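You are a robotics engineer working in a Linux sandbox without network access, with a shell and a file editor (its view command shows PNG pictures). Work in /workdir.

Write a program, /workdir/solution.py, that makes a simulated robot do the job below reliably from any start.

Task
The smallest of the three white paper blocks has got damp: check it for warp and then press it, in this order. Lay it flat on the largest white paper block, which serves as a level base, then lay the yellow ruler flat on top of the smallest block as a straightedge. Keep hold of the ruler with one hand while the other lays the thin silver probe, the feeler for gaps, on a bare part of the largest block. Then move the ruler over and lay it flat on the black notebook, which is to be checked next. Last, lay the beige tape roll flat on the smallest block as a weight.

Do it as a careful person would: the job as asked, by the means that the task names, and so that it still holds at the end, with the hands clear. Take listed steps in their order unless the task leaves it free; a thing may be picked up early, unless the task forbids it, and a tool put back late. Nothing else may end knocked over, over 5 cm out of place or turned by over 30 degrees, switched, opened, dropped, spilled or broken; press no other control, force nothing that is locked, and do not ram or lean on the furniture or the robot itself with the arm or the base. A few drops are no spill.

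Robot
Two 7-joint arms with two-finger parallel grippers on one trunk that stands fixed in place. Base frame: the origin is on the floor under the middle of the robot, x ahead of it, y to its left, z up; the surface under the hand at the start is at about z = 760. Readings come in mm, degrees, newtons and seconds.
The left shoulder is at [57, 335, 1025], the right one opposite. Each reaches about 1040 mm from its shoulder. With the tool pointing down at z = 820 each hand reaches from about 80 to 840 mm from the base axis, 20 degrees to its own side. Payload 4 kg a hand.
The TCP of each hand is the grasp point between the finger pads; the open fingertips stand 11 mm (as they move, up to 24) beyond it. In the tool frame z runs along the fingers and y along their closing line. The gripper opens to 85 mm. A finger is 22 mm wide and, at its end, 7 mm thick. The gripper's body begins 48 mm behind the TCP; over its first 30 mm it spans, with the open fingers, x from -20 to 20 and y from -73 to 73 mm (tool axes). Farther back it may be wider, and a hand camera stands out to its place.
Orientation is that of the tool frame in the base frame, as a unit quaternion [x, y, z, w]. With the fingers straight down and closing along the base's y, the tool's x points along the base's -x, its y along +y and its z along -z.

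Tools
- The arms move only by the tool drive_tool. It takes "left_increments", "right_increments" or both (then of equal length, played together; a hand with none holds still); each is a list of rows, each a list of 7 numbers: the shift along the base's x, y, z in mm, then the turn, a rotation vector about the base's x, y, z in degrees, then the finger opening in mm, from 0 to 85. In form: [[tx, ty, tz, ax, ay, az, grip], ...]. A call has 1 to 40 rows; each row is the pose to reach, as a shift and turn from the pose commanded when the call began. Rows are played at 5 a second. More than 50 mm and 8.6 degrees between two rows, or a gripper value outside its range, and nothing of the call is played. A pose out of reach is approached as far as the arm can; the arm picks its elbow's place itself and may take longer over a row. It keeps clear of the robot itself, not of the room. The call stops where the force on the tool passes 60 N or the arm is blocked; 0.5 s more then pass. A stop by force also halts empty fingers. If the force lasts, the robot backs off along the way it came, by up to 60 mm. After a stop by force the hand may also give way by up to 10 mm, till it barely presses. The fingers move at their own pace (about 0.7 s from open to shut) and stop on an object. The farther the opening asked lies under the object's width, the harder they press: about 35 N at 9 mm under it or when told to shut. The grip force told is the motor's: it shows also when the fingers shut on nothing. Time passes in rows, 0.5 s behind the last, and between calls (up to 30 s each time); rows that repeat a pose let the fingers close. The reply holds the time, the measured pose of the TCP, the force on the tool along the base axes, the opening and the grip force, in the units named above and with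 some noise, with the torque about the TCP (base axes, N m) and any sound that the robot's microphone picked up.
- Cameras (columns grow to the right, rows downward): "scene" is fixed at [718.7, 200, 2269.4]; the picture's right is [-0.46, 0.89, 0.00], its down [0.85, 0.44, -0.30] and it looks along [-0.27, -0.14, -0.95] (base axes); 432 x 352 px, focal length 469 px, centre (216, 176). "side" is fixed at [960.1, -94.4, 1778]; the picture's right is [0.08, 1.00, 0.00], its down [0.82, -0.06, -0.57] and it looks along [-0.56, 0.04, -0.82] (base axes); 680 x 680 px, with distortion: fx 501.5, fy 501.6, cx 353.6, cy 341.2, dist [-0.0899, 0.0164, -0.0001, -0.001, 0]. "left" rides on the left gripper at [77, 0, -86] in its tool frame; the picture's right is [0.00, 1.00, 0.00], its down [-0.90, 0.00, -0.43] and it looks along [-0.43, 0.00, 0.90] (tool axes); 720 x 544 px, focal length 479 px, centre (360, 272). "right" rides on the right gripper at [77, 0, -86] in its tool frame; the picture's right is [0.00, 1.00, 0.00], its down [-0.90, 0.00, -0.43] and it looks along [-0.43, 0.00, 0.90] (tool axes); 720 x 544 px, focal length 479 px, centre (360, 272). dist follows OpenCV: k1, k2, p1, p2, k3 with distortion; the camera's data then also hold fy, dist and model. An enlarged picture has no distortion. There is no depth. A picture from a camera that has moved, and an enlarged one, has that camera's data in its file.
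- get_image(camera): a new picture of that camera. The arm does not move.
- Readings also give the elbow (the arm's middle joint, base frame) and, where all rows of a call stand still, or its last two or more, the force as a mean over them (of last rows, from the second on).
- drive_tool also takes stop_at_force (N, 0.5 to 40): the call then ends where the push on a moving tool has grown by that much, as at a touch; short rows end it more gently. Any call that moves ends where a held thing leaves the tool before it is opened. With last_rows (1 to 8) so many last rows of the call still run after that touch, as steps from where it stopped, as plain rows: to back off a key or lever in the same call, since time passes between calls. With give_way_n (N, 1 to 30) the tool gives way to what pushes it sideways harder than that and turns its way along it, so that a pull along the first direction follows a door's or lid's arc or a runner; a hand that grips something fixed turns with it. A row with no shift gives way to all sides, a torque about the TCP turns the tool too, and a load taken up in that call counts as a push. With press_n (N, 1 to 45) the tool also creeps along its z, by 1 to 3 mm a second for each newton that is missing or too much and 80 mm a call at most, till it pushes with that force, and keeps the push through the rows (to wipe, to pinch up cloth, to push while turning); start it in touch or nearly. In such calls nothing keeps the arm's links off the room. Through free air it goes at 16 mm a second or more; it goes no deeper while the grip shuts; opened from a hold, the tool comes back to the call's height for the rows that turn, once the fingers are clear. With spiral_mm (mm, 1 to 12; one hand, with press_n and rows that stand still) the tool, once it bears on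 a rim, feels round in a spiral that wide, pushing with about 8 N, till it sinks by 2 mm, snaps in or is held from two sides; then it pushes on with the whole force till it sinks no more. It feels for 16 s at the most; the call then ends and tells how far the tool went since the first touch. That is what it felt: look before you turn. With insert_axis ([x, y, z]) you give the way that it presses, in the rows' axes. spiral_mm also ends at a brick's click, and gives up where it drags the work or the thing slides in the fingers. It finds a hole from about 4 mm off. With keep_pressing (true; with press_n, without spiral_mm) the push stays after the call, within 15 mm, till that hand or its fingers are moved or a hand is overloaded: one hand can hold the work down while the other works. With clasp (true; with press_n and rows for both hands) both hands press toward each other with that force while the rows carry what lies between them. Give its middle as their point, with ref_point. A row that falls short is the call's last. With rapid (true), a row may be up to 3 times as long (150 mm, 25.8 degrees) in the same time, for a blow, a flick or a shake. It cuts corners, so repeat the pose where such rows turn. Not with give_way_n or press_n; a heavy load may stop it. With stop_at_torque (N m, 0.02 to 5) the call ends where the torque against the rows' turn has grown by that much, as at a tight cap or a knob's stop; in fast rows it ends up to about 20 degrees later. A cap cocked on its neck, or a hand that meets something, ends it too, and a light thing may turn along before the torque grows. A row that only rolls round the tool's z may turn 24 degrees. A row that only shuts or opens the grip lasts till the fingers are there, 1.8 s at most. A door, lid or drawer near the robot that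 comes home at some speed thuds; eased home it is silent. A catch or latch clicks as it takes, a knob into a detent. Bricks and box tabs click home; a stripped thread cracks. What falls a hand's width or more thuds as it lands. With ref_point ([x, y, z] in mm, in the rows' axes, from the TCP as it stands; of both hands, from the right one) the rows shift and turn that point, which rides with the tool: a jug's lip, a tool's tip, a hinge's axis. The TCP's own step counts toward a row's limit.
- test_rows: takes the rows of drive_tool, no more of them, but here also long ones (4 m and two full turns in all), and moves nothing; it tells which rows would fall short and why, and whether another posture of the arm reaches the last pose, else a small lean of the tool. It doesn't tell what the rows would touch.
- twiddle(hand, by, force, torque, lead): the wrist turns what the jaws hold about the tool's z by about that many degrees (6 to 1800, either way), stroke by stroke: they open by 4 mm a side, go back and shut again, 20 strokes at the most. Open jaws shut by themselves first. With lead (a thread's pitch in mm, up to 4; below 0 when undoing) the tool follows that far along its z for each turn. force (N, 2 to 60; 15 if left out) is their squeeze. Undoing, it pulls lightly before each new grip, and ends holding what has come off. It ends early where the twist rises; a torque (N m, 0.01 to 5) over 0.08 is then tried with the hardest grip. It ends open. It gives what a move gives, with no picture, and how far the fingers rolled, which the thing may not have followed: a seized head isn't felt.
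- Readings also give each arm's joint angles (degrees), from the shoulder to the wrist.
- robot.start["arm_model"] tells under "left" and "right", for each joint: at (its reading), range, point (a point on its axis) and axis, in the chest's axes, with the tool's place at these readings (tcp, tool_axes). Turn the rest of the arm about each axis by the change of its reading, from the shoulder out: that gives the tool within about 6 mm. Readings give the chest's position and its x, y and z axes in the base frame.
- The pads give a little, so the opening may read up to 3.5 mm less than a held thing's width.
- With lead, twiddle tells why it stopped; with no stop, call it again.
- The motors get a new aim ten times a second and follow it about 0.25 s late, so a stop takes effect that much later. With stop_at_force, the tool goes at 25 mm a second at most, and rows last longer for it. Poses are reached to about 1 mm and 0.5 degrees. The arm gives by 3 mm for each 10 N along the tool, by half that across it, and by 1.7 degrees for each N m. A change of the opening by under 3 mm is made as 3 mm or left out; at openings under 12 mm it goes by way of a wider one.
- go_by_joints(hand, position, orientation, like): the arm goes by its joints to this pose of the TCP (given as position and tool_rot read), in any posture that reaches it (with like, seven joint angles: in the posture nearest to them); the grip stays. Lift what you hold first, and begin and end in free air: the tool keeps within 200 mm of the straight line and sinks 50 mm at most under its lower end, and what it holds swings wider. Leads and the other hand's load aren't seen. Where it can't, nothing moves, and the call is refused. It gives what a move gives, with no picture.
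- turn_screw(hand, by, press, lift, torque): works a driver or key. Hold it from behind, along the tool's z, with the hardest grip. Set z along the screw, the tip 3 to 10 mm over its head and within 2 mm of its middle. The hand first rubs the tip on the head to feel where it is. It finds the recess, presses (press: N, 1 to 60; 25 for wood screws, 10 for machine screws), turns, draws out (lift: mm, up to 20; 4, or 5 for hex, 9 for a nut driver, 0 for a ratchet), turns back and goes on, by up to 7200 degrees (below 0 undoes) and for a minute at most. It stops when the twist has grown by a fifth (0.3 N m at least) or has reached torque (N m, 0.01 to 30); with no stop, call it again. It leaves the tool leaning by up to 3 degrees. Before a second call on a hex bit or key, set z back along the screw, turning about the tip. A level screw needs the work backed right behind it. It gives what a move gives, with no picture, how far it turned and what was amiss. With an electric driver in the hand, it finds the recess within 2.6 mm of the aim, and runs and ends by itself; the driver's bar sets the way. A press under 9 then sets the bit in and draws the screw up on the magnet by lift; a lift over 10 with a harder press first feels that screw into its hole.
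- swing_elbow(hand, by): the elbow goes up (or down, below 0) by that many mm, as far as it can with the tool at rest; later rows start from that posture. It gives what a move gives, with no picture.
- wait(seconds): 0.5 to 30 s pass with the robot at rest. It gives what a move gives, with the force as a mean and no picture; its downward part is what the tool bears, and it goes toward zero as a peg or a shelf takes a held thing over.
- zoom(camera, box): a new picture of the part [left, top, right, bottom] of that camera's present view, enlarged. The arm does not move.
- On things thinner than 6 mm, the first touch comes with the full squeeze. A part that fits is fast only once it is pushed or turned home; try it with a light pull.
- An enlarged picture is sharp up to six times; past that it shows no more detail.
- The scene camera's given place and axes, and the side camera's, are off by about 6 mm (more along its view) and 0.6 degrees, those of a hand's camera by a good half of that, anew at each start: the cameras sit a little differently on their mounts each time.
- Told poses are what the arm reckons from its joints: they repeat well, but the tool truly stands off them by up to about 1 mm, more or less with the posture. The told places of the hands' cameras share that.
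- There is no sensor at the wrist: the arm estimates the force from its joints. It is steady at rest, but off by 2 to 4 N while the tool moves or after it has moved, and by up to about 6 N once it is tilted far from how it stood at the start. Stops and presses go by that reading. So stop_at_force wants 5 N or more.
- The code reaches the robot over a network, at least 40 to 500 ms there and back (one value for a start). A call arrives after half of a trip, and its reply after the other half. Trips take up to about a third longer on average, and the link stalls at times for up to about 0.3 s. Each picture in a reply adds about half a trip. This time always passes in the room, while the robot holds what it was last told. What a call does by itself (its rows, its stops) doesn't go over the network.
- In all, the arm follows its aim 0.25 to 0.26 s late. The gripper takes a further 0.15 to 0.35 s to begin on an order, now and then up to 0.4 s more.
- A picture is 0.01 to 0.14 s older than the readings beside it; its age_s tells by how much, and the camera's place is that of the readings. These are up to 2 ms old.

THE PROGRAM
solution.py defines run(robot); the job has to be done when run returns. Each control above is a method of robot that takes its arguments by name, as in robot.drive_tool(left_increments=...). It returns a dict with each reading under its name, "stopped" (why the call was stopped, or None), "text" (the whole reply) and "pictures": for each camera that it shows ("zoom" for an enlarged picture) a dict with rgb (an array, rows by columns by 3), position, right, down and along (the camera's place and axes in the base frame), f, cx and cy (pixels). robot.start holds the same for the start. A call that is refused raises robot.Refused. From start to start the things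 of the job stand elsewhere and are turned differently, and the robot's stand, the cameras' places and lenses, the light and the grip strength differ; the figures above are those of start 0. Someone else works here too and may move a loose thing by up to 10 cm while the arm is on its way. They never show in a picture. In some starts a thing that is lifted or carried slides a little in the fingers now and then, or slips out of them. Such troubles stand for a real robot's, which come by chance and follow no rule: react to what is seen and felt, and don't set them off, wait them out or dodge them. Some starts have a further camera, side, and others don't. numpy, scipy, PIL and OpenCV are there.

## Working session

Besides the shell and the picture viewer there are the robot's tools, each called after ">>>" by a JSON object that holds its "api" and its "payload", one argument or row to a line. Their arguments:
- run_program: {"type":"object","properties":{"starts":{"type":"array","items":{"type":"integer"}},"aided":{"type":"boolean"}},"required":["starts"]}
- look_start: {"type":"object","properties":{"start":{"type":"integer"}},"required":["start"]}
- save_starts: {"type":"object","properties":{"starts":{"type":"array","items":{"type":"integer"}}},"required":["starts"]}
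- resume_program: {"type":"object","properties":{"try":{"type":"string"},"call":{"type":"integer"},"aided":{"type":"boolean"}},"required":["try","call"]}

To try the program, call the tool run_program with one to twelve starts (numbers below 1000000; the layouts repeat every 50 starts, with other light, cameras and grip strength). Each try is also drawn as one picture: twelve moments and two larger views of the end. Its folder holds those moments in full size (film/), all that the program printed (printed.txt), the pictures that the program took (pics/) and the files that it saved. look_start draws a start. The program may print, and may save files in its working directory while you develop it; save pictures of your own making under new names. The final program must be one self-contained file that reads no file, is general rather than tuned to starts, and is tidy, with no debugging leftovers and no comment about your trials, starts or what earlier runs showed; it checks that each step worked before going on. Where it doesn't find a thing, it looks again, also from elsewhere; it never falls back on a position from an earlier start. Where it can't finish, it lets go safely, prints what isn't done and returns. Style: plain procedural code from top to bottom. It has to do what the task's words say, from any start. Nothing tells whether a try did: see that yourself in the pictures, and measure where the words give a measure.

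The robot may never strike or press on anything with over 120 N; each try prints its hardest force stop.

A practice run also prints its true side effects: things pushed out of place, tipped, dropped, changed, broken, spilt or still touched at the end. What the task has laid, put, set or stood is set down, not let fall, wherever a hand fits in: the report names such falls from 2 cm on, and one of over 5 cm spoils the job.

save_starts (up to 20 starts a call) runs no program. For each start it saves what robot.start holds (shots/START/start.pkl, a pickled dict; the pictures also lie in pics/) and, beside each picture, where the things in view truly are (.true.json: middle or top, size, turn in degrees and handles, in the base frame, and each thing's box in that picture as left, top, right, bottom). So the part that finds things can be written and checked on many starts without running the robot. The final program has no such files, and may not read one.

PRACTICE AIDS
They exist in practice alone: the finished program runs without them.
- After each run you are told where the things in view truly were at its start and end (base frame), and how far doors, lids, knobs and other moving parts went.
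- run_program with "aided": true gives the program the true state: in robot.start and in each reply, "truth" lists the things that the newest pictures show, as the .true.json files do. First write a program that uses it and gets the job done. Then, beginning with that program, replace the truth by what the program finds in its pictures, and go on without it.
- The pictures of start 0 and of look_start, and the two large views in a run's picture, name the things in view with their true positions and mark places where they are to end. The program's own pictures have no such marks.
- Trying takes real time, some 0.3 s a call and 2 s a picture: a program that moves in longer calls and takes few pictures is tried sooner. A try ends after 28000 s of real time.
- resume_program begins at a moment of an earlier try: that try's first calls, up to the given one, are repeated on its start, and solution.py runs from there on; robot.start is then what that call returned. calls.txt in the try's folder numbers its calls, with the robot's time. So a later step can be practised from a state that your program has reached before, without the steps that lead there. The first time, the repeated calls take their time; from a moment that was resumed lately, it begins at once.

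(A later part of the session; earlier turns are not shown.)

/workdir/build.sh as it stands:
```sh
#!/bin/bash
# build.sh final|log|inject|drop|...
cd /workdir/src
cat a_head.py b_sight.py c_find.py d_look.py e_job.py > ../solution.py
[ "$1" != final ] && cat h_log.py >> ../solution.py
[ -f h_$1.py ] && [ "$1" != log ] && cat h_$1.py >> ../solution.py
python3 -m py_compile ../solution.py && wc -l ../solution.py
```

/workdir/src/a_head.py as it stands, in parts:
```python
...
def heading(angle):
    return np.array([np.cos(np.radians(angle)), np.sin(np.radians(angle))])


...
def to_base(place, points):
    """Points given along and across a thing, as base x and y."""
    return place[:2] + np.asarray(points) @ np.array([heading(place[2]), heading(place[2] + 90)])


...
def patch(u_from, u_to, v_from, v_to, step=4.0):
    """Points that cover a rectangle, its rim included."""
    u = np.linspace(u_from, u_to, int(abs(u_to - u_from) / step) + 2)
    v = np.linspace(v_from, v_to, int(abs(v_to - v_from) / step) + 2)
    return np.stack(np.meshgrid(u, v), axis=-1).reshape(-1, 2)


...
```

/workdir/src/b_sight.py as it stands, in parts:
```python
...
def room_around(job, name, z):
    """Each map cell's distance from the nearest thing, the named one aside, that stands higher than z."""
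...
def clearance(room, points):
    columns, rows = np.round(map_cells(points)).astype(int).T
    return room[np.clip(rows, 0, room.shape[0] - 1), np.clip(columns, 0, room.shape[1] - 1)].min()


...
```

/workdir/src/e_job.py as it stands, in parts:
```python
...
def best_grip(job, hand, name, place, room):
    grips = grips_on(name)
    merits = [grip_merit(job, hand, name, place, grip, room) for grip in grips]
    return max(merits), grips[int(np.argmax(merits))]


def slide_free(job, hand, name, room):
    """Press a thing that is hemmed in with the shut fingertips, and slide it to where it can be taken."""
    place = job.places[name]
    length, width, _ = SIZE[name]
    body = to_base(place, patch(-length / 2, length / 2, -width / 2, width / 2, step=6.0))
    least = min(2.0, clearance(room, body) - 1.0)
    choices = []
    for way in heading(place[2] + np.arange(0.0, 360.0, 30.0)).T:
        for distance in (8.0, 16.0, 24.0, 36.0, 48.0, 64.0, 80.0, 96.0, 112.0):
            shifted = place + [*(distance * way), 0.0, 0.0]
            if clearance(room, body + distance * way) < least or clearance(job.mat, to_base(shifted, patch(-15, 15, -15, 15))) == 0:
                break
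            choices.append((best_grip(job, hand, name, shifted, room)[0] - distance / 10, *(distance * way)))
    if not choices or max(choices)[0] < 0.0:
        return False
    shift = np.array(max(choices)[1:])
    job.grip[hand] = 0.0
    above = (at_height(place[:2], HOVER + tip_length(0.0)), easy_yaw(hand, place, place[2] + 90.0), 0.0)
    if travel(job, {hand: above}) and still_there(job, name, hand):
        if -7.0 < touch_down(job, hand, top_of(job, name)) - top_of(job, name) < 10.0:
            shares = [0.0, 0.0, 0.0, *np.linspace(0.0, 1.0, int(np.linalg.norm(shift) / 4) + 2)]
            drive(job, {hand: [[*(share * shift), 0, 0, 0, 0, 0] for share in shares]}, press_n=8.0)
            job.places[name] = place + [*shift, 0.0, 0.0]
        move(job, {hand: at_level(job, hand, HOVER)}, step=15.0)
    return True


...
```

View /workdir/v/s.png

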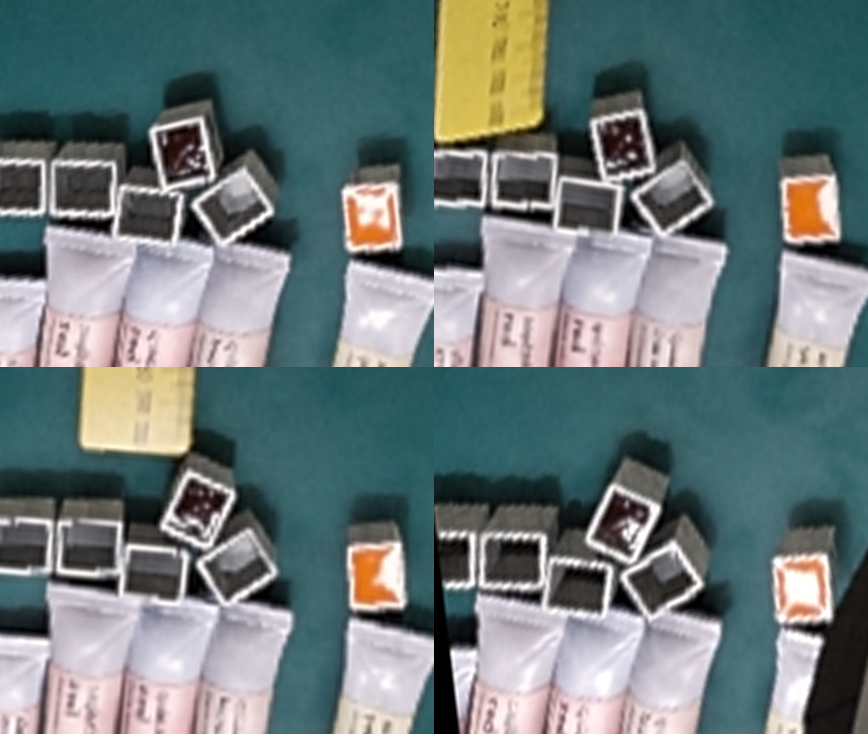

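```bash
cd /workdir && python3 - <<'E'
p='src/e_job.py'; s=open(p).read()
old=s[s.index("    least = min(2.0, clearance(room, body) - 1.0)\n"):s.index("            choices.append((best_grip(job, hand, name, shifted")]
new='''    clutter = room_around(job, name, np.inf)
    limits = [(cells, min(margin, clearance(cells, body) - 1.0)) for cells, margin in ((room, 2.0), (clutter, 8.0))]
    choices = []
    for way in heading(place[2] + np.arange(0.0, 360.0, 30.0)).T:
        for distance in (8.0, 16.0, 24.0, 36.0, 48.0, 64.0, 80.0, 96.0, 112.0):
            shifted = place + [*(distance * way), 0.0, 0.0]
            if (any(clearance(cells, body + distance * way) < least for cells, least in limits)
                    or clearance(job.mat, to_base(shifted, patch(-15, 15, -15, 15))) == 0):
                break
'''
s=s.replace(old,new); open(p,'w').write(s)
E
sed -n '/^def slide_free/,/^def choose_grip/p' src/e_job.py; cat t_survey.py; cat slide.py | head -40; ./build.sh slip
```

```text
def slide_free(job, hand, name, room):
    """Press a thing that is hemmed in with the shut fingertips, and slide it to where it can be taken."""
    place = job.places[name]
    length, width, _ = SIZE[name]
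    body = to_base(place, patch(-length / 2, length / 2, -width / 2, width / 2, step=6.0))
    clutter = room_around(job, name, np.inf)
    limits = [(cells, min(margin, clearance(cells, body) - 1.0)) for cells, margin in ((room, 2.0), (clutter, 8.0))]
    choices = []
    for way in heading(place[2] + np.arange(0.0, 360.0, 30.0)).T:
        for distance in (8.0, 16.0, 24.0, 36.0, 48.0, 64.0, 80.0, 96.0, 112.0):
            shifted = place + [*(distance * way), 0.0, 0.0]
            if (any(clearance(cells, body + distance * way) < least for cells, least in limits)
                    or clearance(job.mat, to_base(shifted, patch(-15, 15, -15, 15))) == 0):
                break
            choices.append((best_grip(job, hand, name, shifted, room)[0] - distance / 10, *(distance * way)))
    if not choices or max(choices)[0] < 0.0:
        return False
    shift = np.array(max(choices)[1:])
    job.grip[hand] = 0.0
    above = (at_height(place[:2], HOVER + tip_length(0.0)), easy_yaw(hand, place, place[2] + 90.0), 0.0)
    if travel(job, {hand: above}) and still_there(job, name, hand):
        if -7.0 < touch_down(job, hand, top_of(job, name)) - top_of(job, name) < 10.0:
            shares = [0.0, 0.0, 0.0, *np.linspace(0.0, 1.0, int(np.linalg.norm(shift) / 4) + 2)]
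            drive(job, {hand: [[*(share * shift), 0, 0, 0, 0, 0] for share in shares]}, press_n=8.0)
            job.places[name] = place + [*shift, 0.0, 0.0]
        move(job, {hand: at_level(job, hand, HOVER)}, step=15.0)
    return True


def choose_grip(job, hand, name):
import sys
from dev import *
from multiprocessing import Pool
cv2.setNumThreads(1)
def err(n,p,t):
    e=p-t; e[2]=0 if n=='tape' else wrap(e[2],360 if n=='probe' else 180); return np.round(e[:3],1).tolist()
def one(d):
    R=runviews(d); job=newjob(); job.mount,job.mat=pickle.load(open(d+'/cal.pkl','rb')); ns=sum(1 for r in R[:8] if r['who'][-1]=='survey'); V=[mkview(job,r) for r in R[:ns]]
    T=tplaces(R[ns-1]['truth']); out=[]; t1=time.process_time()
    for n in sys.argv[2:] or SIZE:
        ok=recognise(job,n,V)
        good=[f for f in job.fits if np.linalg.norm((f.place-T[n])[:2])<8 and abs(err(n,f.place,T[n])[2])<5]; bad=[f for f in job.fits if not any(f is g for g in good)]
        fm=lambda f:f"s{f.seen:.2f} a{f.agree:.2f} c{f.score:.2f}"
        out.append((n,f"{d[5:]:12s}{n:12s}{ok!s:6s}{fm(good[0]) if good else 'MISSED'} w{good[0].swell if good else 0:.1f} {err(n,job.places[n],T[n]) if ok else ''} | rival {fm(max(bad,key=lambda f:f.agree*min(f.seen,.8)))} | {fm(max(bad,key=lambda f:f.score))} {time.process_time()-t1:.1f}s")); t1=time.process_time()
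    return out
if __name__=='__main__':
    with Pool(2) as p: O=sum(p.map(one,sorted(glob.glob('runs/'+sys.argv[1]))),[])
    for n in SIZE:
        for m,o in O:
            if m==n: print(o)
import re,glob,sys,numpy as np
for d in sorted(glob.glob('runs/'+sys.argv[1])):
    L=open(d+'/log.txt').read().splitlines(); tcp={}; out={'masking tape':[], 'stirring probe':[], 'ruler':[],'postcard block':[]}
    for l in L:
        for h,v in re.findall(r'\|([lr]) \[([^\]]*)\]',l): tcp[h]=np.array([float(x) for x in v.split(',')])
        m=re.match(r'\s+>> (.*?) \[(.*)\] (\S+) tilt (\S+)',l)
        if m and m.group(1) in out:
            c=np.array([float(x) for x in m.group(2).split(',')]); n=m.group(1); h='l' if n=='ruler' else 'r'
            if c[2]>(799 if 'tape' in n else 792): out[n].append(f"{c[2]-tcp[h][2]:.0f}"+(f"/{m.group(4)}" if m.group(4)!='0' else ''))
    print(d[5:],'drops',sum('ruler is not in' in l for l in L),sum('probe is not in' in l for l in L),'| tape',' '.join(out['masking tape'][:6]),'| probe',' '.join(out['stirring probe'][:7]),'| ruler',' '.join(out['ruler'][:8]),'| blk',' '.join(out['postcard block'][:5]))
1472 ../solution.py
```

>>> {"api": "run_program", "payload": {
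  "starts": [164,169,170,171,172,173,174,175,176,177],
  "aided": true
}}

```text
start 164: the program ran to its end; ended at 290 s after 183 calls; force stops 0; side effects: none; picture: runs/026_start164/film.png
truly, at the start (base frame, mm): postcard block middle [435.0, -246.0, 765.0], turned 180.0 degrees; large paper block middle [527.0, 34.0, 765.0], turned -93.0 degrees; ruler middle [566.0, 393.0, 761.0], turned 97.0 degrees; stirring probe middle [606.0, -191.0, 764.0], turned 98.0 degrees; notebook middle [429.0, 430.0, 766.0], turned -172.0 degrees; masking tape middle [526.0, -394.0, 772.0], turned 135.0 degrees; burnt sienna tube middle [678.0, -238.0, 768.0], turned -94.0 degrees; cerulean blue tube middle [684.0, -275.0, 768.0], turned -87.0 degrees; quinacridone gold half pan middle [698.0, 210.0, 765.0], turned 12.0 degrees; fine marker middle [684.0, -347.0, 765.0], turned -96.0 degrees; burnt sienna tube cap middle [715.0, -240.0, 770.0], turned -94.0 degrees; naphthol red half pan middle [708.0, 180.0, 765.0], turned -92.0 degrees; quinacridone burnt orange half pan middle [714.0, 225.0, 765.0], turned -56.0 degrees; palette tin middle [680.0, -120.0, 767.0], turned -90.0 degrees; alizarin crimson half pan middle [708.0, 159.0, 765.0], turned -91.0 degrees; quinacridone red half pan middle [717.0, 199.0, 765.0], turned -98.0 degrees
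truly, at the end (base frame, mm): postcard block middle [529.0, 81.0, 775.0], turned 177.0 degrees; large paper block middle [527.0, 34.0, 765.0], turned -93.0 degrees; ruler middle [428.0, 428.0, 774.0], turned 97.0 degrees; stirring probe middle [520.0, -63.0, 773.0], turned 177.0 degrees; notebook middle [429.0, 430.0, 766.0], turned -172.0 degrees; masking tape middle [527.0, 81.0, 792.0], turned 135.0 degrees; watercolor block middle [695.0, 450.0, 765.0], turned -87.0 degrees; sponge middle [665.0, 605.0, 776.0]; fine marker middle [684.0, -347.0, 765.0], turned -96.0 degrees; pencil middle [710.0, -420.0, 764.0], turned 6.0 degrees; cerulean blue tube middle [684.0, -275.0, 768.0], turned -87.0 degrees; marker cap middle [734.0, -352.0, 765.0], turned -96.0 degrees; burnt sienna tube middle [678.0, -238.0, 768.0], turned -94.0 degrees; cerulean blue tube cap middle [721.0, -273.0, 770.0], turned -87.0 degrees; arylide yellow deep half pan middle [717.0, 266.0, 765.0], turned 4.0 degrees; burnt sienna tube cap middle [715.0, -240.0, 770.0], turned -94.0 degrees
truly, parts that move: palette tin lid turns from 0 (shut) to 182 (open) degrees: 182 at the start, 182 to 182 on the way, 182 at the end; scale tare button slides from 0 (shut) to 2 (open) mm: -0 at the start, -0 to -0 on the way, -0 at the end
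The probe is not in the right hand.
The ruler is not in the left hand.
The probe is not in the right hand.
The ruler is not in the left hand.
Done.

start 169: the program ran to its end; ended at 295 s after 174 calls; force stops 0; side effects: none; picture: runs/026_start169/film.png
truly, at the start (base frame, mm): postcard block middle [420.0, -234.0, 765.0], turned -14.0 degrees; large paper block middle [471.0, -28.0, 765.0], turned -178.0 degrees; ruler middle [478.0, 155.0, 761.0], turned 3.0 degrees; stirring probe middle [575.0, -278.0, 764.0], turned 110.0 degrees; notebook middle [472.0, 455.0, 766.0], turned 88.0 degrees; masking tape middle [442.0, -584.0, 772.0], turned -30.0 degrees; quinacridone gold half pan middle [698.0, 160.0, 765.0], turned 12.0 degrees; naphthol red half pan middle [708.0, 130.0, 765.0], turned -92.0 degrees; alizarin crimson half pan middle [708.0, 109.0, 765.0], turned -91.0 degrees; ultramarine blue half pan middle [707.0, 82.0, 765.0], turned -84.0 degrees; quinacridone red half pan middle [716.0, 150.0, 765.0], turned -98.0 degrees; french ultramarine half pan middle [703.0, 58.0, 765.0], turned -84.0 degrees; quinacridone burnt orange half pan middle [714.0, 175.0, 765.0], turned -55.0 degrees; quinacridone gold tube middle [684.0, 6.0, 766.0], turned 3.0 degrees; sap green half pan middle [705.0, 38.0, 765.0], turned -92.0 degrees; arylide yellow deep half pan middle [717.0, 217.0, 765.0], turned 4.0 degrees
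truly, at the end (base frame, mm): postcard block middle [511.0, -28.0, 775.0], turned 1.0 degrees; large paper block middle [471.0, -28.0, 765.0], turned -178.0 degrees; ruler middle [451.0, 458.0, 774.0], turned -2.0 degrees; stirring probe middle [373.0, -29.0, 773.0], turned 92.0 degrees; notebook middle [472.0, 455.0, 766.0], turned 88.0 degrees; masking tape middle [510.0, -29.0, 792.0], turned -30.0 degrees; sponge middle [665.0, 555.0, 776.0]; fine marker middle [684.0, -397.0, 765.0], turned -96.0 degrees; watercolor block middle [695.0, 400.0, 765.0], turned -87.0 degrees; pencil middle [710.0, -470.0, 764.0], turned 6.0 degrees; cerulean blue tube middle [684.0, -325.0, 768.0], turned -87.0 degrees; burnt sienna tube middle [678.0, -288.0, 768.0], turned -94.0 degrees; marker cap middle [734.0, -401.0, 765.0], turned -96.0 degrees; cerulean blue tube cap middle [721.0, -323.0, 770.0], turned -87.0 degrees; burnt sienna tube cap middle [715.0, -290.0, 770.0], turned -94.0 degrees; round brush middle [793.0, 401.0, 764.0], turned 91.0 degrees
truly, parts that move: palette tin lid turns from 0 (shut) to 182 (open) degrees: 182 at the start, 182 to 182 on the way, 182 at the end
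The probe is not in the right hand.
The probe is not in the right hand.
The probe is not in the right hand.
The ruler is not in the left hand.
Done.

start 170: the program ran to its end; ended at 222 s after 137 calls; force stops 0; side effects: none; picture: runs/026_start170/film.png
truly, at the start (base frame, mm): postcard block middle [364.0, -185.0, 765.0], turned -73.0 degrees; large paper block middle [430.0, 50.0, 765.0], turned -90.0 degrees; ruler middle [510.0, 350.0, 761.0], turned -90.0 degrees; stirring probe middle [344.0, -384.0, 764.0], turned 92.0 degrees; notebook middle [384.0, 281.0, 766.0], turned -87.0 degrees; masking tape middle [456.0, -439.0, 772.0], turned -128.0 degrees; fine marker middle [634.0, -347.0, 765.0], turned -96.0 degrees; cerulean blue tube middle [634.0, -275.0, 768.0], turned -87.0 degrees; burnt sienna tube middle [628.0, -238.0, 768.0], turned -94.0 degrees; quinacridone gold tube middle [634.0, 56.0, 766.0], turned 3.0 degrees; cerulean blue tube cap middle [671.0, -273.0, 770.0], turned -87.0 degrees; pencil middle [660.0, -420.0, 764.0], turned 6.0 degrees; french ultramarine half pan middle [653.0, 108.0, 765.0], turned -84.0 degrees; burnt sienna tube cap middle [665.0, -240.0, 770.0], turned -94.0 degrees; sap green half pan middle [655.0, 88.0, 765.0], turned -92.0 degrees; marker cap middle [684.0, -352.0, 765.0], turned -96.0 degrees
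truly, at the end (base frame, mm): postcard block middle [429.0, 87.0, 775.0], turned -90.0 degrees; large paper block middle [430.0, 49.0, 765.0], turned -90.0 degrees; ruler middle [388.0, 277.0, 774.0], turned -177.0 degrees; stirring probe middle [429.0, -49.0, 773.0], turned -180.0 degrees; notebook middle [384.0, 281.0, 766.0], turned -87.0 degrees; masking tape middle [427.0, 84.0, 792.0], turned -127.0 degrees; watercolor block middle [645.0, 450.0, 765.0], turned -87.0 degrees; sponge middle [615.0, 605.0, 776.0]; fine marker middle [634.0, -347.0, 765.0], turned -96.0 degrees; pencil middle [660.0, -420.0, 764.0], turned 6.0 degrees; cerulean blue tube middle [634.0, -275.0, 768.0], turned -87.0 degrees; marker cap middle [684.0, -352.0, 765.0], turned -96.0 degrees; burnt sienna tube middle [628.0, -238.0, 768.0], turned -94.0 degrees; cerulean blue tube cap middle [671.0, -273.0, 770.0], turned -87.0 degrees; arylide yellow deep half pan middle [667.0, 266.0, 765.0], turned 4.0 degrees; round brush middle [743.0, 451.0, 764.0], turned 91.0 degrees
truly, parts that move: palette tin lid turns from 0 (shut) to 182 (open) degrees: 182 at the start, 182 to 182 on the way, 182 at the end; scale tare button slides from 0 (shut) to 2 (open) mm: -0 at the start, -0 to -0 on the way, -0 at the end
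The ruler is not in the left hand.
Done.

start 171: the program ran to its end; ended at 387 s after 225 calls; force stops 0; side effects: none; picture: runs/026_start171/film.png
truly, at the start (base frame, mm): postcard block middle [437.0, -184.0, 765.0], turned 100.0 degrees; large paper block middle [480.0, 50.0, 765.0], turned -90.0 degrees; ruler middle [560.0, 350.0, 761.0], turned -90.0 degrees; stirring probe middle [554.0, -258.0, 764.0], turned -102.0 degrees; notebook middle [441.0, 348.0, 766.0], turned 166.0 degrees; masking tape middle [412.0, -378.0, 772.0], turned 140.0 degrees; burnt sienna tube middle [678.0, -238.0, 768.0], turned -94.0 degrees; cerulean blue tube middle [684.0, -275.0, 768.0], turned -87.0 degrees; fine marker middle [684.0, -347.0, 765.0], turned -96.0 degrees; quinacridone gold half pan middle [698.0, 210.0, 765.0], turned 12.0 degrees; burnt sienna tube cap middle [715.0, -240.0, 770.0], turned -94.0 degrees; naphthol red half pan middle [708.0, 180.0, 765.0], turned -92.0 degrees; cerulean blue tube cap middle [721.0, -273.0, 770.0], turned -87.0 degrees; palette tin middle [680.0, -120.0, 767.0], turned -90.0 degrees; quinacridone burnt orange half pan middle [714.0, 225.0, 765.0], turned -55.0 degrees; alizarin crimson half pan middle [708.0, 159.0, 765.0], turned -91.0 degrees
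truly, at the end (base frame, mm): postcard block middle [479.0, 84.0, 775.0], turned 91.0 degrees; large paper block middle [480.0, 50.0, 765.0], turned -90.0 degrees; ruler middle [439.0, 348.0, 774.0], turned -105.0 degrees; stirring probe middle [479.0, -50.0, 773.0], turned 0.0 degrees; notebook middle [441.0, 348.0, 766.0], turned 166.0 degrees; masking tape middle [478.0, 82.0, 792.0], turned 130.0 degrees; watercolor block middle [695.0, 450.0, 765.0], turned -87.0 degrees; sponge middle [665.0, 605.0, 776.0]; fine marker middle [684.0, -347.0, 765.0], turned -96.0 degrees; pencil middle [710.0, -420.0, 764.0], turned 6.0 degrees; cerulean blue tube middle [684.0, -275.0, 768.0], turned -87.0 degrees; marker cap middle [734.0, -351.0, 765.0], turned -96.0 degrees; burnt sienna tube middle [678.0, -238.0, 768.0], turned -94.0 degrees; cerulean blue tube cap middle [721.0, -273.0, 770.0], turned -87.0 degrees; arylide yellow deep half pan middle [717.0, 267.0, 765.0], turned 4.0 degrees; burnt sienna tube cap middle [715.0, -240.0, 770.0], turned -94.0 degrees
truly, parts that move: palette tin lid turns from 0 (shut) to 182 (open) degrees: 182 at the start, 182 to 182 on the way, 182 at the end
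The ruler is not in the left hand.
The ruler is not in the left hand.
The probe is not in the right hand.
The probe is not in the right hand.
The ruler is not in the left hand.
The tape is not in the right hand.
The tape is not in the right hand.
Done.

start 172: the program ran to its end; ended at 372 s after 191 calls; force stops 0; side effects: none; picture: runs/026_start172/film.png
truly, at the start (base frame, mm): postcard block middle [482.0, -247.0, 765.0], turned 95.0 degrees; large paper block middle [530.0, 50.0, 765.0], turned -90.0 degrees; ruler middle [610.0, 350.0, 761.0], turned -90.0 degrees; stirring probe middle [659.0, -134.0, 764.0], turned 77.0 degrees; notebook middle [541.0, 613.0, 766.0], turned -88.0 degrees; masking tape middle [484.0, -458.0, 772.0], turned -138.0 degrees; burnt sienna tube middle [728.0, -238.0, 768.0], turned -94.0 degrees; palette tin middle [730.0, -120.0, 767.0], turned -90.0 degrees; quinacridone gold half pan middle [748.0, 210.0, 765.0], turned 12.0 degrees; cerulean blue tube middle [734.0, -275.0, 768.0], turned -87.0 degrees; naphthol red half pan middle [758.0, 180.0, 765.0], turned -92.0 degrees; quinacridone burnt orange half pan middle [764.0, 225.0, 765.0], turned -56.0 degrees; alizarin crimson half pan middle [758.0, 159.0, 765.0], turned -91.0 degrees; burnt sienna tube cap middle [765.0, -240.0, 770.0], turned -94.0 degrees; quinacridone red half pan middle [767.0, 199.0, 765.0], turned -98.0 degrees; arylide yellow deep half pan middle [767.0, 266.0, 765.0], turned 4.0 degrees
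truly, at the end (base frame, mm): postcard block middle [527.0, 87.0, 775.0], turned 90.0 degrees; large paper block middle [530.0, 50.0, 765.0], turned -90.0 degrees; ruler middle [517.0, 610.0, 774.0], turned -158.0 degrees; stirring probe middle [528.0, -43.0, 773.0], turned -179.0 degrees; notebook middle [541.0, 613.0, 766.0], turned -88.0 degrees; masking tape middle [526.0, 88.0, 792.0], turned -138.0 degrees; sponge middle [715.0, 605.0, 776.0]; watercolor block middle [745.0, 450.0, 765.0], turned -87.0 degrees; fine marker middle [734.0, -347.0, 765.0], turned -96.0 degrees; pencil middle [760.0, -420.0, 764.0], turned 6.0 degrees; cerulean blue tube middle [734.0, -275.0, 768.0], turned -87.0 degrees; burnt sienna tube middle [728.0, -238.0, 768.0], turned -94.0 degrees; marker cap middle [784.0, -352.0, 765.0], turned -96.0 degrees; cerulean blue tube cap middle [771.0, -273.0, 770.0], turned -87.0 degrees; arylide yellow deep half pan middle [767.0, 266.0, 765.0], turned 4.0 degrees; burnt sienna tube cap middle [765.0, -240.0, 770.0], turned -94.0 degrees
truly, parts that move: palette tin lid turns from 0 (shut) to 182 (open) degrees: 182 at the start, 182 to 182 on the way, 182 at the end
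The probe is not in the right hand.
The probe is not in the right hand.
The ruler is not in the left hand.
The ruler is not in the left hand.
The tape is not in the right hand.
The tape is not in the right hand.
Done.

start 173: the program ran to its end; ended at 392 s after 223 calls; force stops 0; side effects: none; picture: runs/026_start173/film.png
truly, at the start (base frame, mm): postcard block middle [504.0, -194.0, 765.0], turned 66.0 degrees; large paper block middle [530.0, 50.0, 765.0], turned -90.0 degrees; ruler middle [610.0, 350.0, 761.0], turned -90.0 degrees; stirring probe middle [626.0, -178.0, 764.0], turned -67.0 degrees; notebook middle [483.0, 327.0, 766.0], turned 1.0 degrees; masking tape middle [495.0, -415.0, 772.0], turned -68.0 degrees; burnt sienna tube middle [728.0, -238.0, 768.0], turned -94.0 degrees; quinacridone gold half pan middle [748.0, 210.0, 765.0], turned 12.0 degrees; cerulean blue tube middle [734.0, -275.0, 768.0], turned -87.0 degrees; palette tin middle [730.0, -120.0, 767.0], turned -90.0 degrees; naphthol red half pan middle [758.0, 180.0, 765.0], turned -92.0 degrees; quinacridone burnt orange half pan middle [764.0, 225.0, 765.0], turned -56.0 degrees; alizarin crimson half pan middle [758.0, 159.0, 765.0], turned -91.0 degrees; quinacridone red half pan middle [767.0, 199.0, 765.0], turned -98.0 degrees; ultramarine blue half pan middle [757.0, 132.0, 765.0], turned -84.0 degrees; arylide yellow deep half pan middle [767.0, 266.0, 765.0], turned 4.0 degrees
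truly, at the end (base frame, mm): postcard block middle [531.0, 87.0, 775.0], turned 89.0 degrees; large paper block middle [530.0, 50.0, 765.0], turned -90.0 degrees; ruler middle [491.0, 341.0, 774.0], turned -88.0 degrees; stirring probe middle [529.0, -47.0, 773.0], turned 0.0 degrees; notebook middle [487.0, 322.0, 766.0], turned 2.0 degrees; masking tape middle [530.0, 85.0, 792.0], turned -67.0 degrees; sponge middle [715.0, 605.0, 776.0]; watercolor block middle [745.0, 450.0, 765.0], turned -87.0 degrees; fine marker middle [734.0, -347.0, 765.0], turned -96.0 degrees; pencil middle [760.0, -420.0, 764.0], turned 6.0 degrees; cerulean blue tube middle [734.0, -275.0, 768.0], turned -87.0 degrees; burnt sienna tube middle [728.0, -238.0, 768.0], turned -94.0 degrees; marker cap middle [784.0, -352.0, 765.0], turned -96.0 degrees; cerulean blue tube cap middle [771.0, -273.0, 770.0], turned -87.0 degrees; arylide yellow deep half pan middle [767.0, 266.0, 765.0], turned 4.0 degrees; burnt sienna tube cap middle [765.0, -240.0, 770.0], turned -94.0 degrees
truly, parts that move: palette tin lid turns from 0 (shut) to 182 (open) degrees: 182 at the start, 182 to 182 on the way, 182 at the end
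The probe is not in the right hand.
The ruler is not in the left hand.
The ruler is not in the left hand.
The ruler is not in the left hand.
The probe is not in the right hand.
The ruler is not in the left hand.
The ruler is not in the left hand.
Done.

start 174: the program ran to its end; ended at 474 s after 240 calls; force stops 0; side effects: none; picture: runs/026_start174/film.png
truly, at the start (base frame, mm): postcard block middle [472.0, -131.0, 765.0], turned -51.0 degrees; large paper block middle [461.0, 84.0, 765.0], turned 172.0 degrees; ruler middle [560.0, 350.0, 761.0], turned -90.0 degrees; stirring probe middle [539.0, -449.0, 764.0], turned -117.0 degrees; notebook middle [453.0, 399.0, 766.0], turned -176.0 degrees; masking tape middle [411.0, -399.0, 772.0], turned -58.0 degrees; quinacridone gold half pan middle [698.0, 210.0, 765.0], turned 12.0 degrees; naphthol red half pan middle [708.0, 180.0, 765.0], turned -92.0 degrees; alizarin crimson half pan middle [708.0, 159.0, 765.0], turned -91.0 degrees; ultramarine blue half pan middle [707.0, 132.0, 765.0], turned -84.0 degrees; quinacridone red half pan middle [717.0, 199.0, 765.0], turned -98.0 degrees; french ultramarine half pan middle [703.0, 108.0, 765.0], turned -84.0 degrees; quinacridone burnt orange half pan middle [714.0, 225.0, 765.0], turned -56.0 degrees; quinacridone gold tube middle [684.0, 56.0, 766.0], turned 3.0 degrees; sap green half pan middle [705.0, 88.0, 765.0], turned -92.0 degrees; arylide yellow deep half pan middle [717.0, 266.0, 765.0], turned 4.0 degrees
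truly, at the end (base frame, mm): postcard block middle [510.0, 74.0, 775.0], turned -98.0 degrees; large paper block middle [461.0, 84.0, 765.0], turned 172.0 degrees; ruler middle [451.0, 399.0, 774.0], turned -86.0 degrees; stirring probe middle [364.0, 99.0, 773.0], turned -98.0 degrees; notebook middle [453.0, 399.0, 766.0], turned -176.0 degrees; masking tape middle [511.0, 73.0, 792.0], turned -43.0 degrees; watercolor block middle [695.0, 450.0, 765.0], turned -87.0 degrees; sponge middle [665.0, 605.0, 776.0]; fine marker middle [684.0, -347.0, 765.0], turned -96.0 degrees; pencil middle [710.0, -420.0, 764.0], turned 6.0 degrees; cerulean blue tube middle [684.0, -275.0, 768.0], turned -87.0 degrees; marker cap middle [734.0, -352.0, 765.0], turned -96.0 degrees; burnt sienna tube middle [678.0, -238.0, 768.0], turned -94.0 degrees; cerulean blue tube cap middle [721.0, -273.0, 770.0], turned -87.0 degrees; arylide yellow deep half pan middle [717.0, 266.0, 765.0], turned 4.0 degrees; burnt sienna tube cap middle [715.0, -240.0, 770.0], turned -94.0 degrees
truly, parts that move: palette tin lid turns from 0 (shut) to 182 (open) degrees: 182 at the start, 182 to 182 on the way, 182 at the end; scale tare button slides from 0 (shut) to 2 (open) mm: -0 at the start, -0 to -0 on the way, -0 at the end
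The ruler is not in the left hand.
The ruler is not in the left hand.
The probe is not in the right hand.
The probe is not in the right hand.
The ruler is not in the left hand.
The ruler is not in the left hand.
The tape is not in the right hand.
The tape is not in the right hand.
Done.

start 175: the program ran to its end; ended at 265 s after 134 calls; force stops 0; side effects: none; picture: runs/026_start175/film.png
truly, at the start (base frame, mm): postcard block middle [475.0, -264.0, 765.0], turned 74.0 degrees; large paper block middle [511.0, 73.0, 765.0], turned -166.0 degrees; ruler middle [623.0, 364.0, 761.0], turned -86.0 degrees; stirring probe middle [571.0, -315.0, 764.0], turned 83.0 degrees; notebook middle [467.0, 371.0, 766.0], turned 2.0 degrees; masking tape middle [471.0, -436.0, 772.0], turned -94.0 degrees; quinacridone gold tube middle [734.0, 106.0, 766.0], turned 3.0 degrees; burnt sienna tube middle [728.0, -188.0, 768.0], turned -94.0 degrees; cerulean blue tube middle [734.0, -225.0, 768.0], turned -87.0 degrees; fine marker middle [734.0, -297.0, 765.0], turned -96.0 degrees; french ultramarine half pan middle [753.0, 158.0, 765.0], turned -84.0 degrees; sap green half pan middle [755.0, 138.0, 765.0], turned -92.0 degrees; leaf green half pan middle [755.0, 115.0, 765.0], turned -88.0 degrees; ultramarine blue half pan middle [757.0, 182.0, 765.0], turned -84.0 degrees; alizarin crimson half pan middle [758.0, 209.0, 765.0], turned -91.0 degrees; burnt sienna tube cap middle [765.0, -190.0, 770.0], turned -94.0 degrees
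truly, at the end (base frame, mm): postcard block middle [557.0, 89.0, 775.0], turned 103.0 degrees; large paper block middle [511.0, 73.0, 765.0], turned -166.0 degrees; ruler middle [470.0, 373.0, 774.0], turned -88.0 degrees; stirring probe middle [418.0, 53.0, 773.0], turned 104.0 degrees; notebook middle [467.0, 371.0, 766.0], turned 2.0 degrees; masking tape middle [557.0, 89.0, 792.0], turned -94.0 degrees; watercolor block middle [745.0, 500.0, 765.0], turned -87.0 degrees; pencil middle [760.0, -370.0, 764.0], turned 6.0 degrees; fine marker middle [734.0, -297.0, 765.0], turned -96.0 degrees; sponge middle [715.0, 655.0, 776.0]; arylide yellow deep half pan middle [767.0, 316.0, 765.0], turned 4.0 degrees; quinacridone gold half pan middle [748.0, 260.0, 765.0], turned 12.0 degrees; quinacridone burnt orange half pan middle [764.0, 275.0, 765.0], turned -56.0 degrees; cerulean blue tube middle [734.0, -225.0, 768.0], turned -87.0 degrees; marker cap middle [784.0, -302.0, 765.0], turned -96.0 degrees; quinacridone red half pan middle [767.0, 249.0, 765.0], turned -98.0 degrees
truly, parts that move: palette tin lid turns from 0 (shut) to 182 (open) degrees: 182 at the start, 182 to 182 on the way, 182 at the end; scale tare button slides from 0 (shut) to 2 (open) mm: -0 at the start, -0 to -0 on the way, -0 at the end
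The probe is not in the right hand.
The ruler is not in the left hand.
Done.

start 176: the program ran to its end; ended at 405 s after 254 calls; force stops 0; side effects: none; picture: runs/026_start176/film.png
truly, at the start (base frame, mm): postcard block middle [520.0, -200.0, 765.0], turned -90.0 degrees; large paper block middle [496.0, 39.0, 765.0], turned 98.0 degrees; ruler middle [610.0, 350.0, 761.0], turned -90.0 degrees; stirring probe middle [635.0, -234.0, 764.0], turned 115.0 degrees; notebook middle [503.0, 371.0, 766.0], turned -6.0 degrees; masking tape middle [520.0, -423.0, 772.0], turned -49.0 degrees; fine marker middle [734.0, -347.0, 765.0], turned -96.0 degrees; cerulean blue tube middle [734.0, -275.0, 768.0], turned -87.0 degrees; burnt sienna tube middle [728.0, -238.0, 768.0], turned -94.0 degrees; cerulean blue tube cap middle [771.0, -273.0, 770.0], turned -87.0 degrees; burnt sienna tube cap middle [765.0, -240.0, 770.0], turned -94.0 degrees; pencil middle [760.0, -420.0, 764.0], turned 6.0 degrees; marker cap middle [784.0, -352.0, 765.0], turned -96.0 degrees; palette tin middle [730.0, -120.0, 767.0], turned -90.0 degrees; quinacridone gold half pan middle [748.0, 210.0, 765.0], turned 12.0 degrees; naphthol red half pan middle [758.0, 180.0, 765.0], turned -92.0 degrees
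truly, at the end (base frame, mm): postcard block middle [492.0, 76.0, 775.0], turned -84.0 degrees; large paper block middle [496.0, 39.0, 765.0], turned 98.0 degrees; ruler middle [521.0, 367.0, 774.0], turned -93.0 degrees; stirring probe middle [506.0, -60.0, 773.0], turned -172.0 degrees; notebook middle [518.0, 357.0, 766.0], turned -3.0 degrees; masking tape middle [491.0, 75.0, 792.0], turned -47.0 degrees; sponge middle [715.0, 605.0, 776.0]; watercolor block middle [745.0, 450.0, 765.0], turned -87.0 degrees; fine marker middle [734.0, -347.0, 765.0], turned -96.0 degrees; pencil middle [760.0, -420.0, 764.0], turned 6.0 degrees; cerulean blue tube middle [734.0, -275.0, 768.0], turned -87.0 degrees; burnt sienna tube middle [728.0, -238.0, 768.0], turned -94.0 degrees; marker cap middle [784.0, -352.0, 765.0], turned -96.0 degrees; cerulean blue tube cap middle [771.0, -273.0, 770.0], turned -87.0 degrees; arylide yellow deep half pan middle [767.0, 266.0, 765.0], turned 4.0 degrees; burnt sienna tube cap middle [765.0, -240.0, 770.0], turned -94.0 degrees
truly, parts that move: palette tin lid turns from 0 (shut) to 182 (open) degrees: 182 at the start, 182 to 182 on the way, 182 at the end
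The probe is not in the right hand.
The ruler is not in the left hand.
The ruler is not in the left hand.
The ruler is not in the left hand.
The ruler is not in the left hand.
The ruler is not in the left hand.
The probe is not in the right hand.
The tape is not in the right hand.
The tape is not in the right hand.
Done.

start 177: the program ran to its end; ended at 223 s after 118 calls; force stops 0; side effects: none; picture: runs/026_start177/film.png
truly, at the start (base frame, mm): postcard block middle [488.0, -186.0, 765.0], turned 5.0 degrees; large paper block middle [474.0, 29.0, 765.0], turned 155.0 degrees; ruler middle [460.0, 229.0, 761.0], turned 1.0 degrees; stirring probe middle [576.0, -349.0, 764.0], turned -86.0 degrees; notebook middle [459.0, 447.0, 766.0], turned -52.0 degrees; masking tape middle [467.0, -382.0, 772.0], turned -143.0 degrees; burnt sienna tube middle [678.0, -238.0, 768.0], turned -94.0 degrees; cerulean blue tube middle [684.0, -275.0, 768.0], turned -87.0 degrees; fine marker middle [684.0, -347.0, 765.0], turned -96.0 degrees; burnt sienna tube cap middle [715.0, -240.0, 770.0], turned -94.0 degrees; cerulean blue tube cap middle [721.0, -273.0, 770.0], turned -87.0 degrees; palette tin middle [680.0, -120.0, 767.0], turned -90.0 degrees; marker cap middle [734.0, -352.0, 765.0], turned -96.0 degrees; pencil middle [710.0, -420.0, 764.0], turned 6.0 degrees; quinacridone gold tube middle [684.0, 56.0, 766.0], turned 3.0 degrees; palette tin lid middle [753.0, -120.0, 766.0], turned to 182.0 degrees (shut 0.0, open 182.0)
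truly, at the end (base frame, mm): postcard block middle [437.0, 45.0, 775.0], turned -23.0 degrees; large paper block middle [474.0, 29.0, 765.0], turned 155.0 degrees; ruler middle [460.0, 444.0, 774.0], turned 38.0 degrees; stirring probe middle [565.0, -12.0, 773.0], turned -115.0 degrees; notebook middle [459.0, 447.0, 766.0], turned -52.0 degrees; masking tape middle [435.0, 44.0, 792.0], turned -145.0 degrees; watercolor block middle [695.0, 450.0, 765.0], turned -87.0 degrees; sponge middle [665.0, 605.0, 776.0]; fine marker middle [684.0, -347.0, 765.0], turned -96.0 degrees; pencil middle [710.0, -420.0, 764.0], turned 6.0 degrees; cerulean blue tube middle [684.0, -275.0, 768.0], turned -87.0 degrees; marker cap middle [734.0, -352.0, 765.0], turned -96.0 degrees; burnt sienna tube middle [678.0, -238.0, 768.0], turned -94.0 degrees; cerulean blue tube cap middle [721.0, -273.0, 770.0], turned -87.0 degrees; arylide yellow deep half pan middle [717.0, 266.0, 765.0], turned 4.0 degrees; burnt sienna tube cap middle [715.0, -240.0, 770.0], turned -94.0 degrees
truly, parts that move: palette tin lid turns from 0 (shut) to 182 (open) degrees: 182 at the start, 182 to 182 on the way, 182 at the end
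The tape is not in the right hand.
Done.
```

```bash
cd /workdir && for s in 173 176; do echo == $s; grep -n -B9 -A3 ">> notebook" runs/026_start$s/log.txt | grep -v "view " | cut -c1-190 | head -48; done
```

```text
== 173
361-    186 t325.8 try_pinch |l [528.7, 206.7, 846.1] y32 F[-1.0, -0.9, 1.3] g44.4 j109 
363-   confirm ruler True [528.7, 206.7, 30.9, 775.5] ERR [-1.3, -0.3, -0.1, -1.1] cpu 0.0 seen 0.47 agree 0.99 worst 0.99 pin 0 at [529.0, 207.0, 31.0, 776.0]
364-    188 t327.5 try_pinch |l [528.9, 206.7, 818.0] y31 F[1.1, -1.4, 2.7] g44.4 j107 
365-    189 t330.5 touch_down |l [528.3, 206.9, 794.8] y31 F[-0.5, -2.0, 3.1] g44.4 j106 stopped in row 11 (left hand): touch
367-   confirm ruler True [528.8, 206.5, 30.5, 775.6] ERR [-1.2, -0.5, -0.5, 0.0] cpu 0.0 seen 0.17 agree 1.00 worst 1.00 pin 0 at [529.0, 207.0, 31.0, 776.0]
368-    191 t331.9 shut_on |l [528.3, 206.8, 794.7] y31 F[-1.0, -1.8, 5.7] g44.8 j106 
369-    192 t333.5 set_grip |l [529.2, 207.0, 796.0] y31 F[0.9, 0.1, 8.0] g34.0 j106 
370:        >> notebook [487.0, 322.0, 766.0] 2.0 tilt 0
371-    193 t334.8 try_pinch |l [528.7, 207.1, 815.4] y31 F[0.9, -1.0, -0.6] g34.0 j107 
372-        >> ruler [530.0, 208.0, 797.0] -149.0 tilt 5
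373-  -> try_pinch True
== 176
191-   confirm ruler True [569.2, 238.9, 56.1, 772.3] ERR [-4.8, -5.1, 0.1, -1.3] cpu 0.0 seen 0.68 agree 0.99 worst 0.98 pin 0 at [569.0, 239.0, 56.0, 772.0]
192-    103 t180.3 try_pinch |l [569.1, 239.1, 816.8] y56 F[-1.5, -0.1, 3.0] g46.4 j89 
193-    104 t183.1 touch_down |l [569.8, 239.1, 794.6] y56 F[-2.4, 0.0, 2.2] g46.4 j88 stopped in row 11 (left hand): touch
195-   confirm ruler True [568.5, 239.4, 56.9, 773.2] ERR [-5.5, -4.6, 0.9, -0.4] cpu 0.0 seen 0.21 agree 1.00 worst 1.00 pin 0 at [569.0, 239.0, 57.0, 773.0]
196-    106 t184.1 shut_on |l [569.8, 239.1, 794.6] y56 F[-0.9, -0.5, 4.7] g46.4 j88 
197-    107 t185.7 set_grip |l [572.3, 239.2, 800.8] y56 F[-0.6, 1.7, 14.6] g23.9 j88 
198-        >> ruler [579.0, 241.0, 777.0] -125.0 tilt 13
199:        >> notebook [508.0, 366.0, 766.0] -5.0 tilt 0
200-PRINT The ruler is not in the left hand.
201-  -> try_pinch False
202-    108 t187.1 pick_up |l [569.4, 239.3, 840.7] y56 F[-1.1, -2.2, -0.5] g42.0 j90 
--
212-   confirm ruler True [576.3, 237.5, 55.4, 772.3] ERR [-1.7, -1.5, 0.4, -1.3] cpu 0.1 seen 0.60 agree 0.99 worst 0.98 pin 0 at [576.0, 237.0, 55.0, 772.0]
213-    113 t195.2 try_pinch |l [576.7, 237.8, 817.4] y56 F[-1.6, -0.4, 0.9] g46.4 j89 
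214-    114 t198.1 touch_down |l [577.2, 237.4, 794.3] y56 F[-1.1, 0.0, 2.1] g46.4 j89 stopped in row 11 (left hand): touch
216-   confirm ruler True [575.8, 237.8, 56.0, 772.3] ERR [-2.2, -1.2, 1.0, -1.3] cpu 0.1 seen 0.21 agree 1.00 worst 1.00 pin 0 at [576.0, 238.0, 56.0, 772.0]
217-    116 t199.1 shut_on |l [577.2, 237.4, 794.3] y56 F[-1.2, 0.2, 3.4] g46.4 j89 
218-    117 t200.9 set_grip |l [578.9, 237.9, 800.4] y56 F[-0.2, 1.4, 15.4] g23.1 j89 
219-        >> ruler [584.0, 237.0, 777.0] -125.0 tilt 13
220:        >> notebook [513.0, 362.0, 766.0] -4.0 tilt 0
221-PRINT The ruler is not in the left hand.
222-  -> try_pinch False
223-    118 t202.3 pick_up |l [576.7, 237.6, 841.3] y56 F[-2.0, 0.5, 2.2] g42.0 j90 
--
245-   confirm ruler True [579.6, 231.3, 55.6, 773.0] ERR [-4.4, -4.7, 0.6, -0.6] cpu 0.1 seen 0.63 agree 0.99 worst 0.98 pin 0 at [580.0, 231.0, 56.0, 773.0]
246-    129 t219.3 try_pinch |l [580.0, 231.9, 817.3] y55 F[-0.5, -0.4, 1.2] g46.4 j89 
247-    130 t222.1 touch_down |l [580.0, 231.4, 794.3] y55 F[0.2, -2.6, 2.0] g46.4 j88 stopped in row 11 (left hand): touch
249-   confirm ruler True [579.0, 231.7, 56.1, 773.0] ERR [-5.0, -4.3, 1.1, -0.6] cpu 0.0 seen 0.21 agree 1.00 worst 1.00 pin 0 at [579.0, 232.0, 56.0, 773.0]
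250-    132 t223.3 shut_on |l [580.1, 231.4, 794.4] y55 F[1.1, -2.6, 4.5] g46.4 j88 
251-    133 t225.2 set_grip |l [581.9, 232.1, 801.4] y56 F[-2.7, 2.3, 16.5] g19.5 j88 
252-        >> ruler [590.0, 233.0, 777.0] -126.0 tilt 15
253:        >> notebook [518.0, 357.0, 766.0] -3.0 tilt 0
254-PRINT The ruler is not in the left hand.
255-  -> try_pinch False
256-    134 t226.6 pick_up |l [579.3, 232.0, 840.6] y56 F[-1.1, -0.6, 0.4] g42.4 j90 
```

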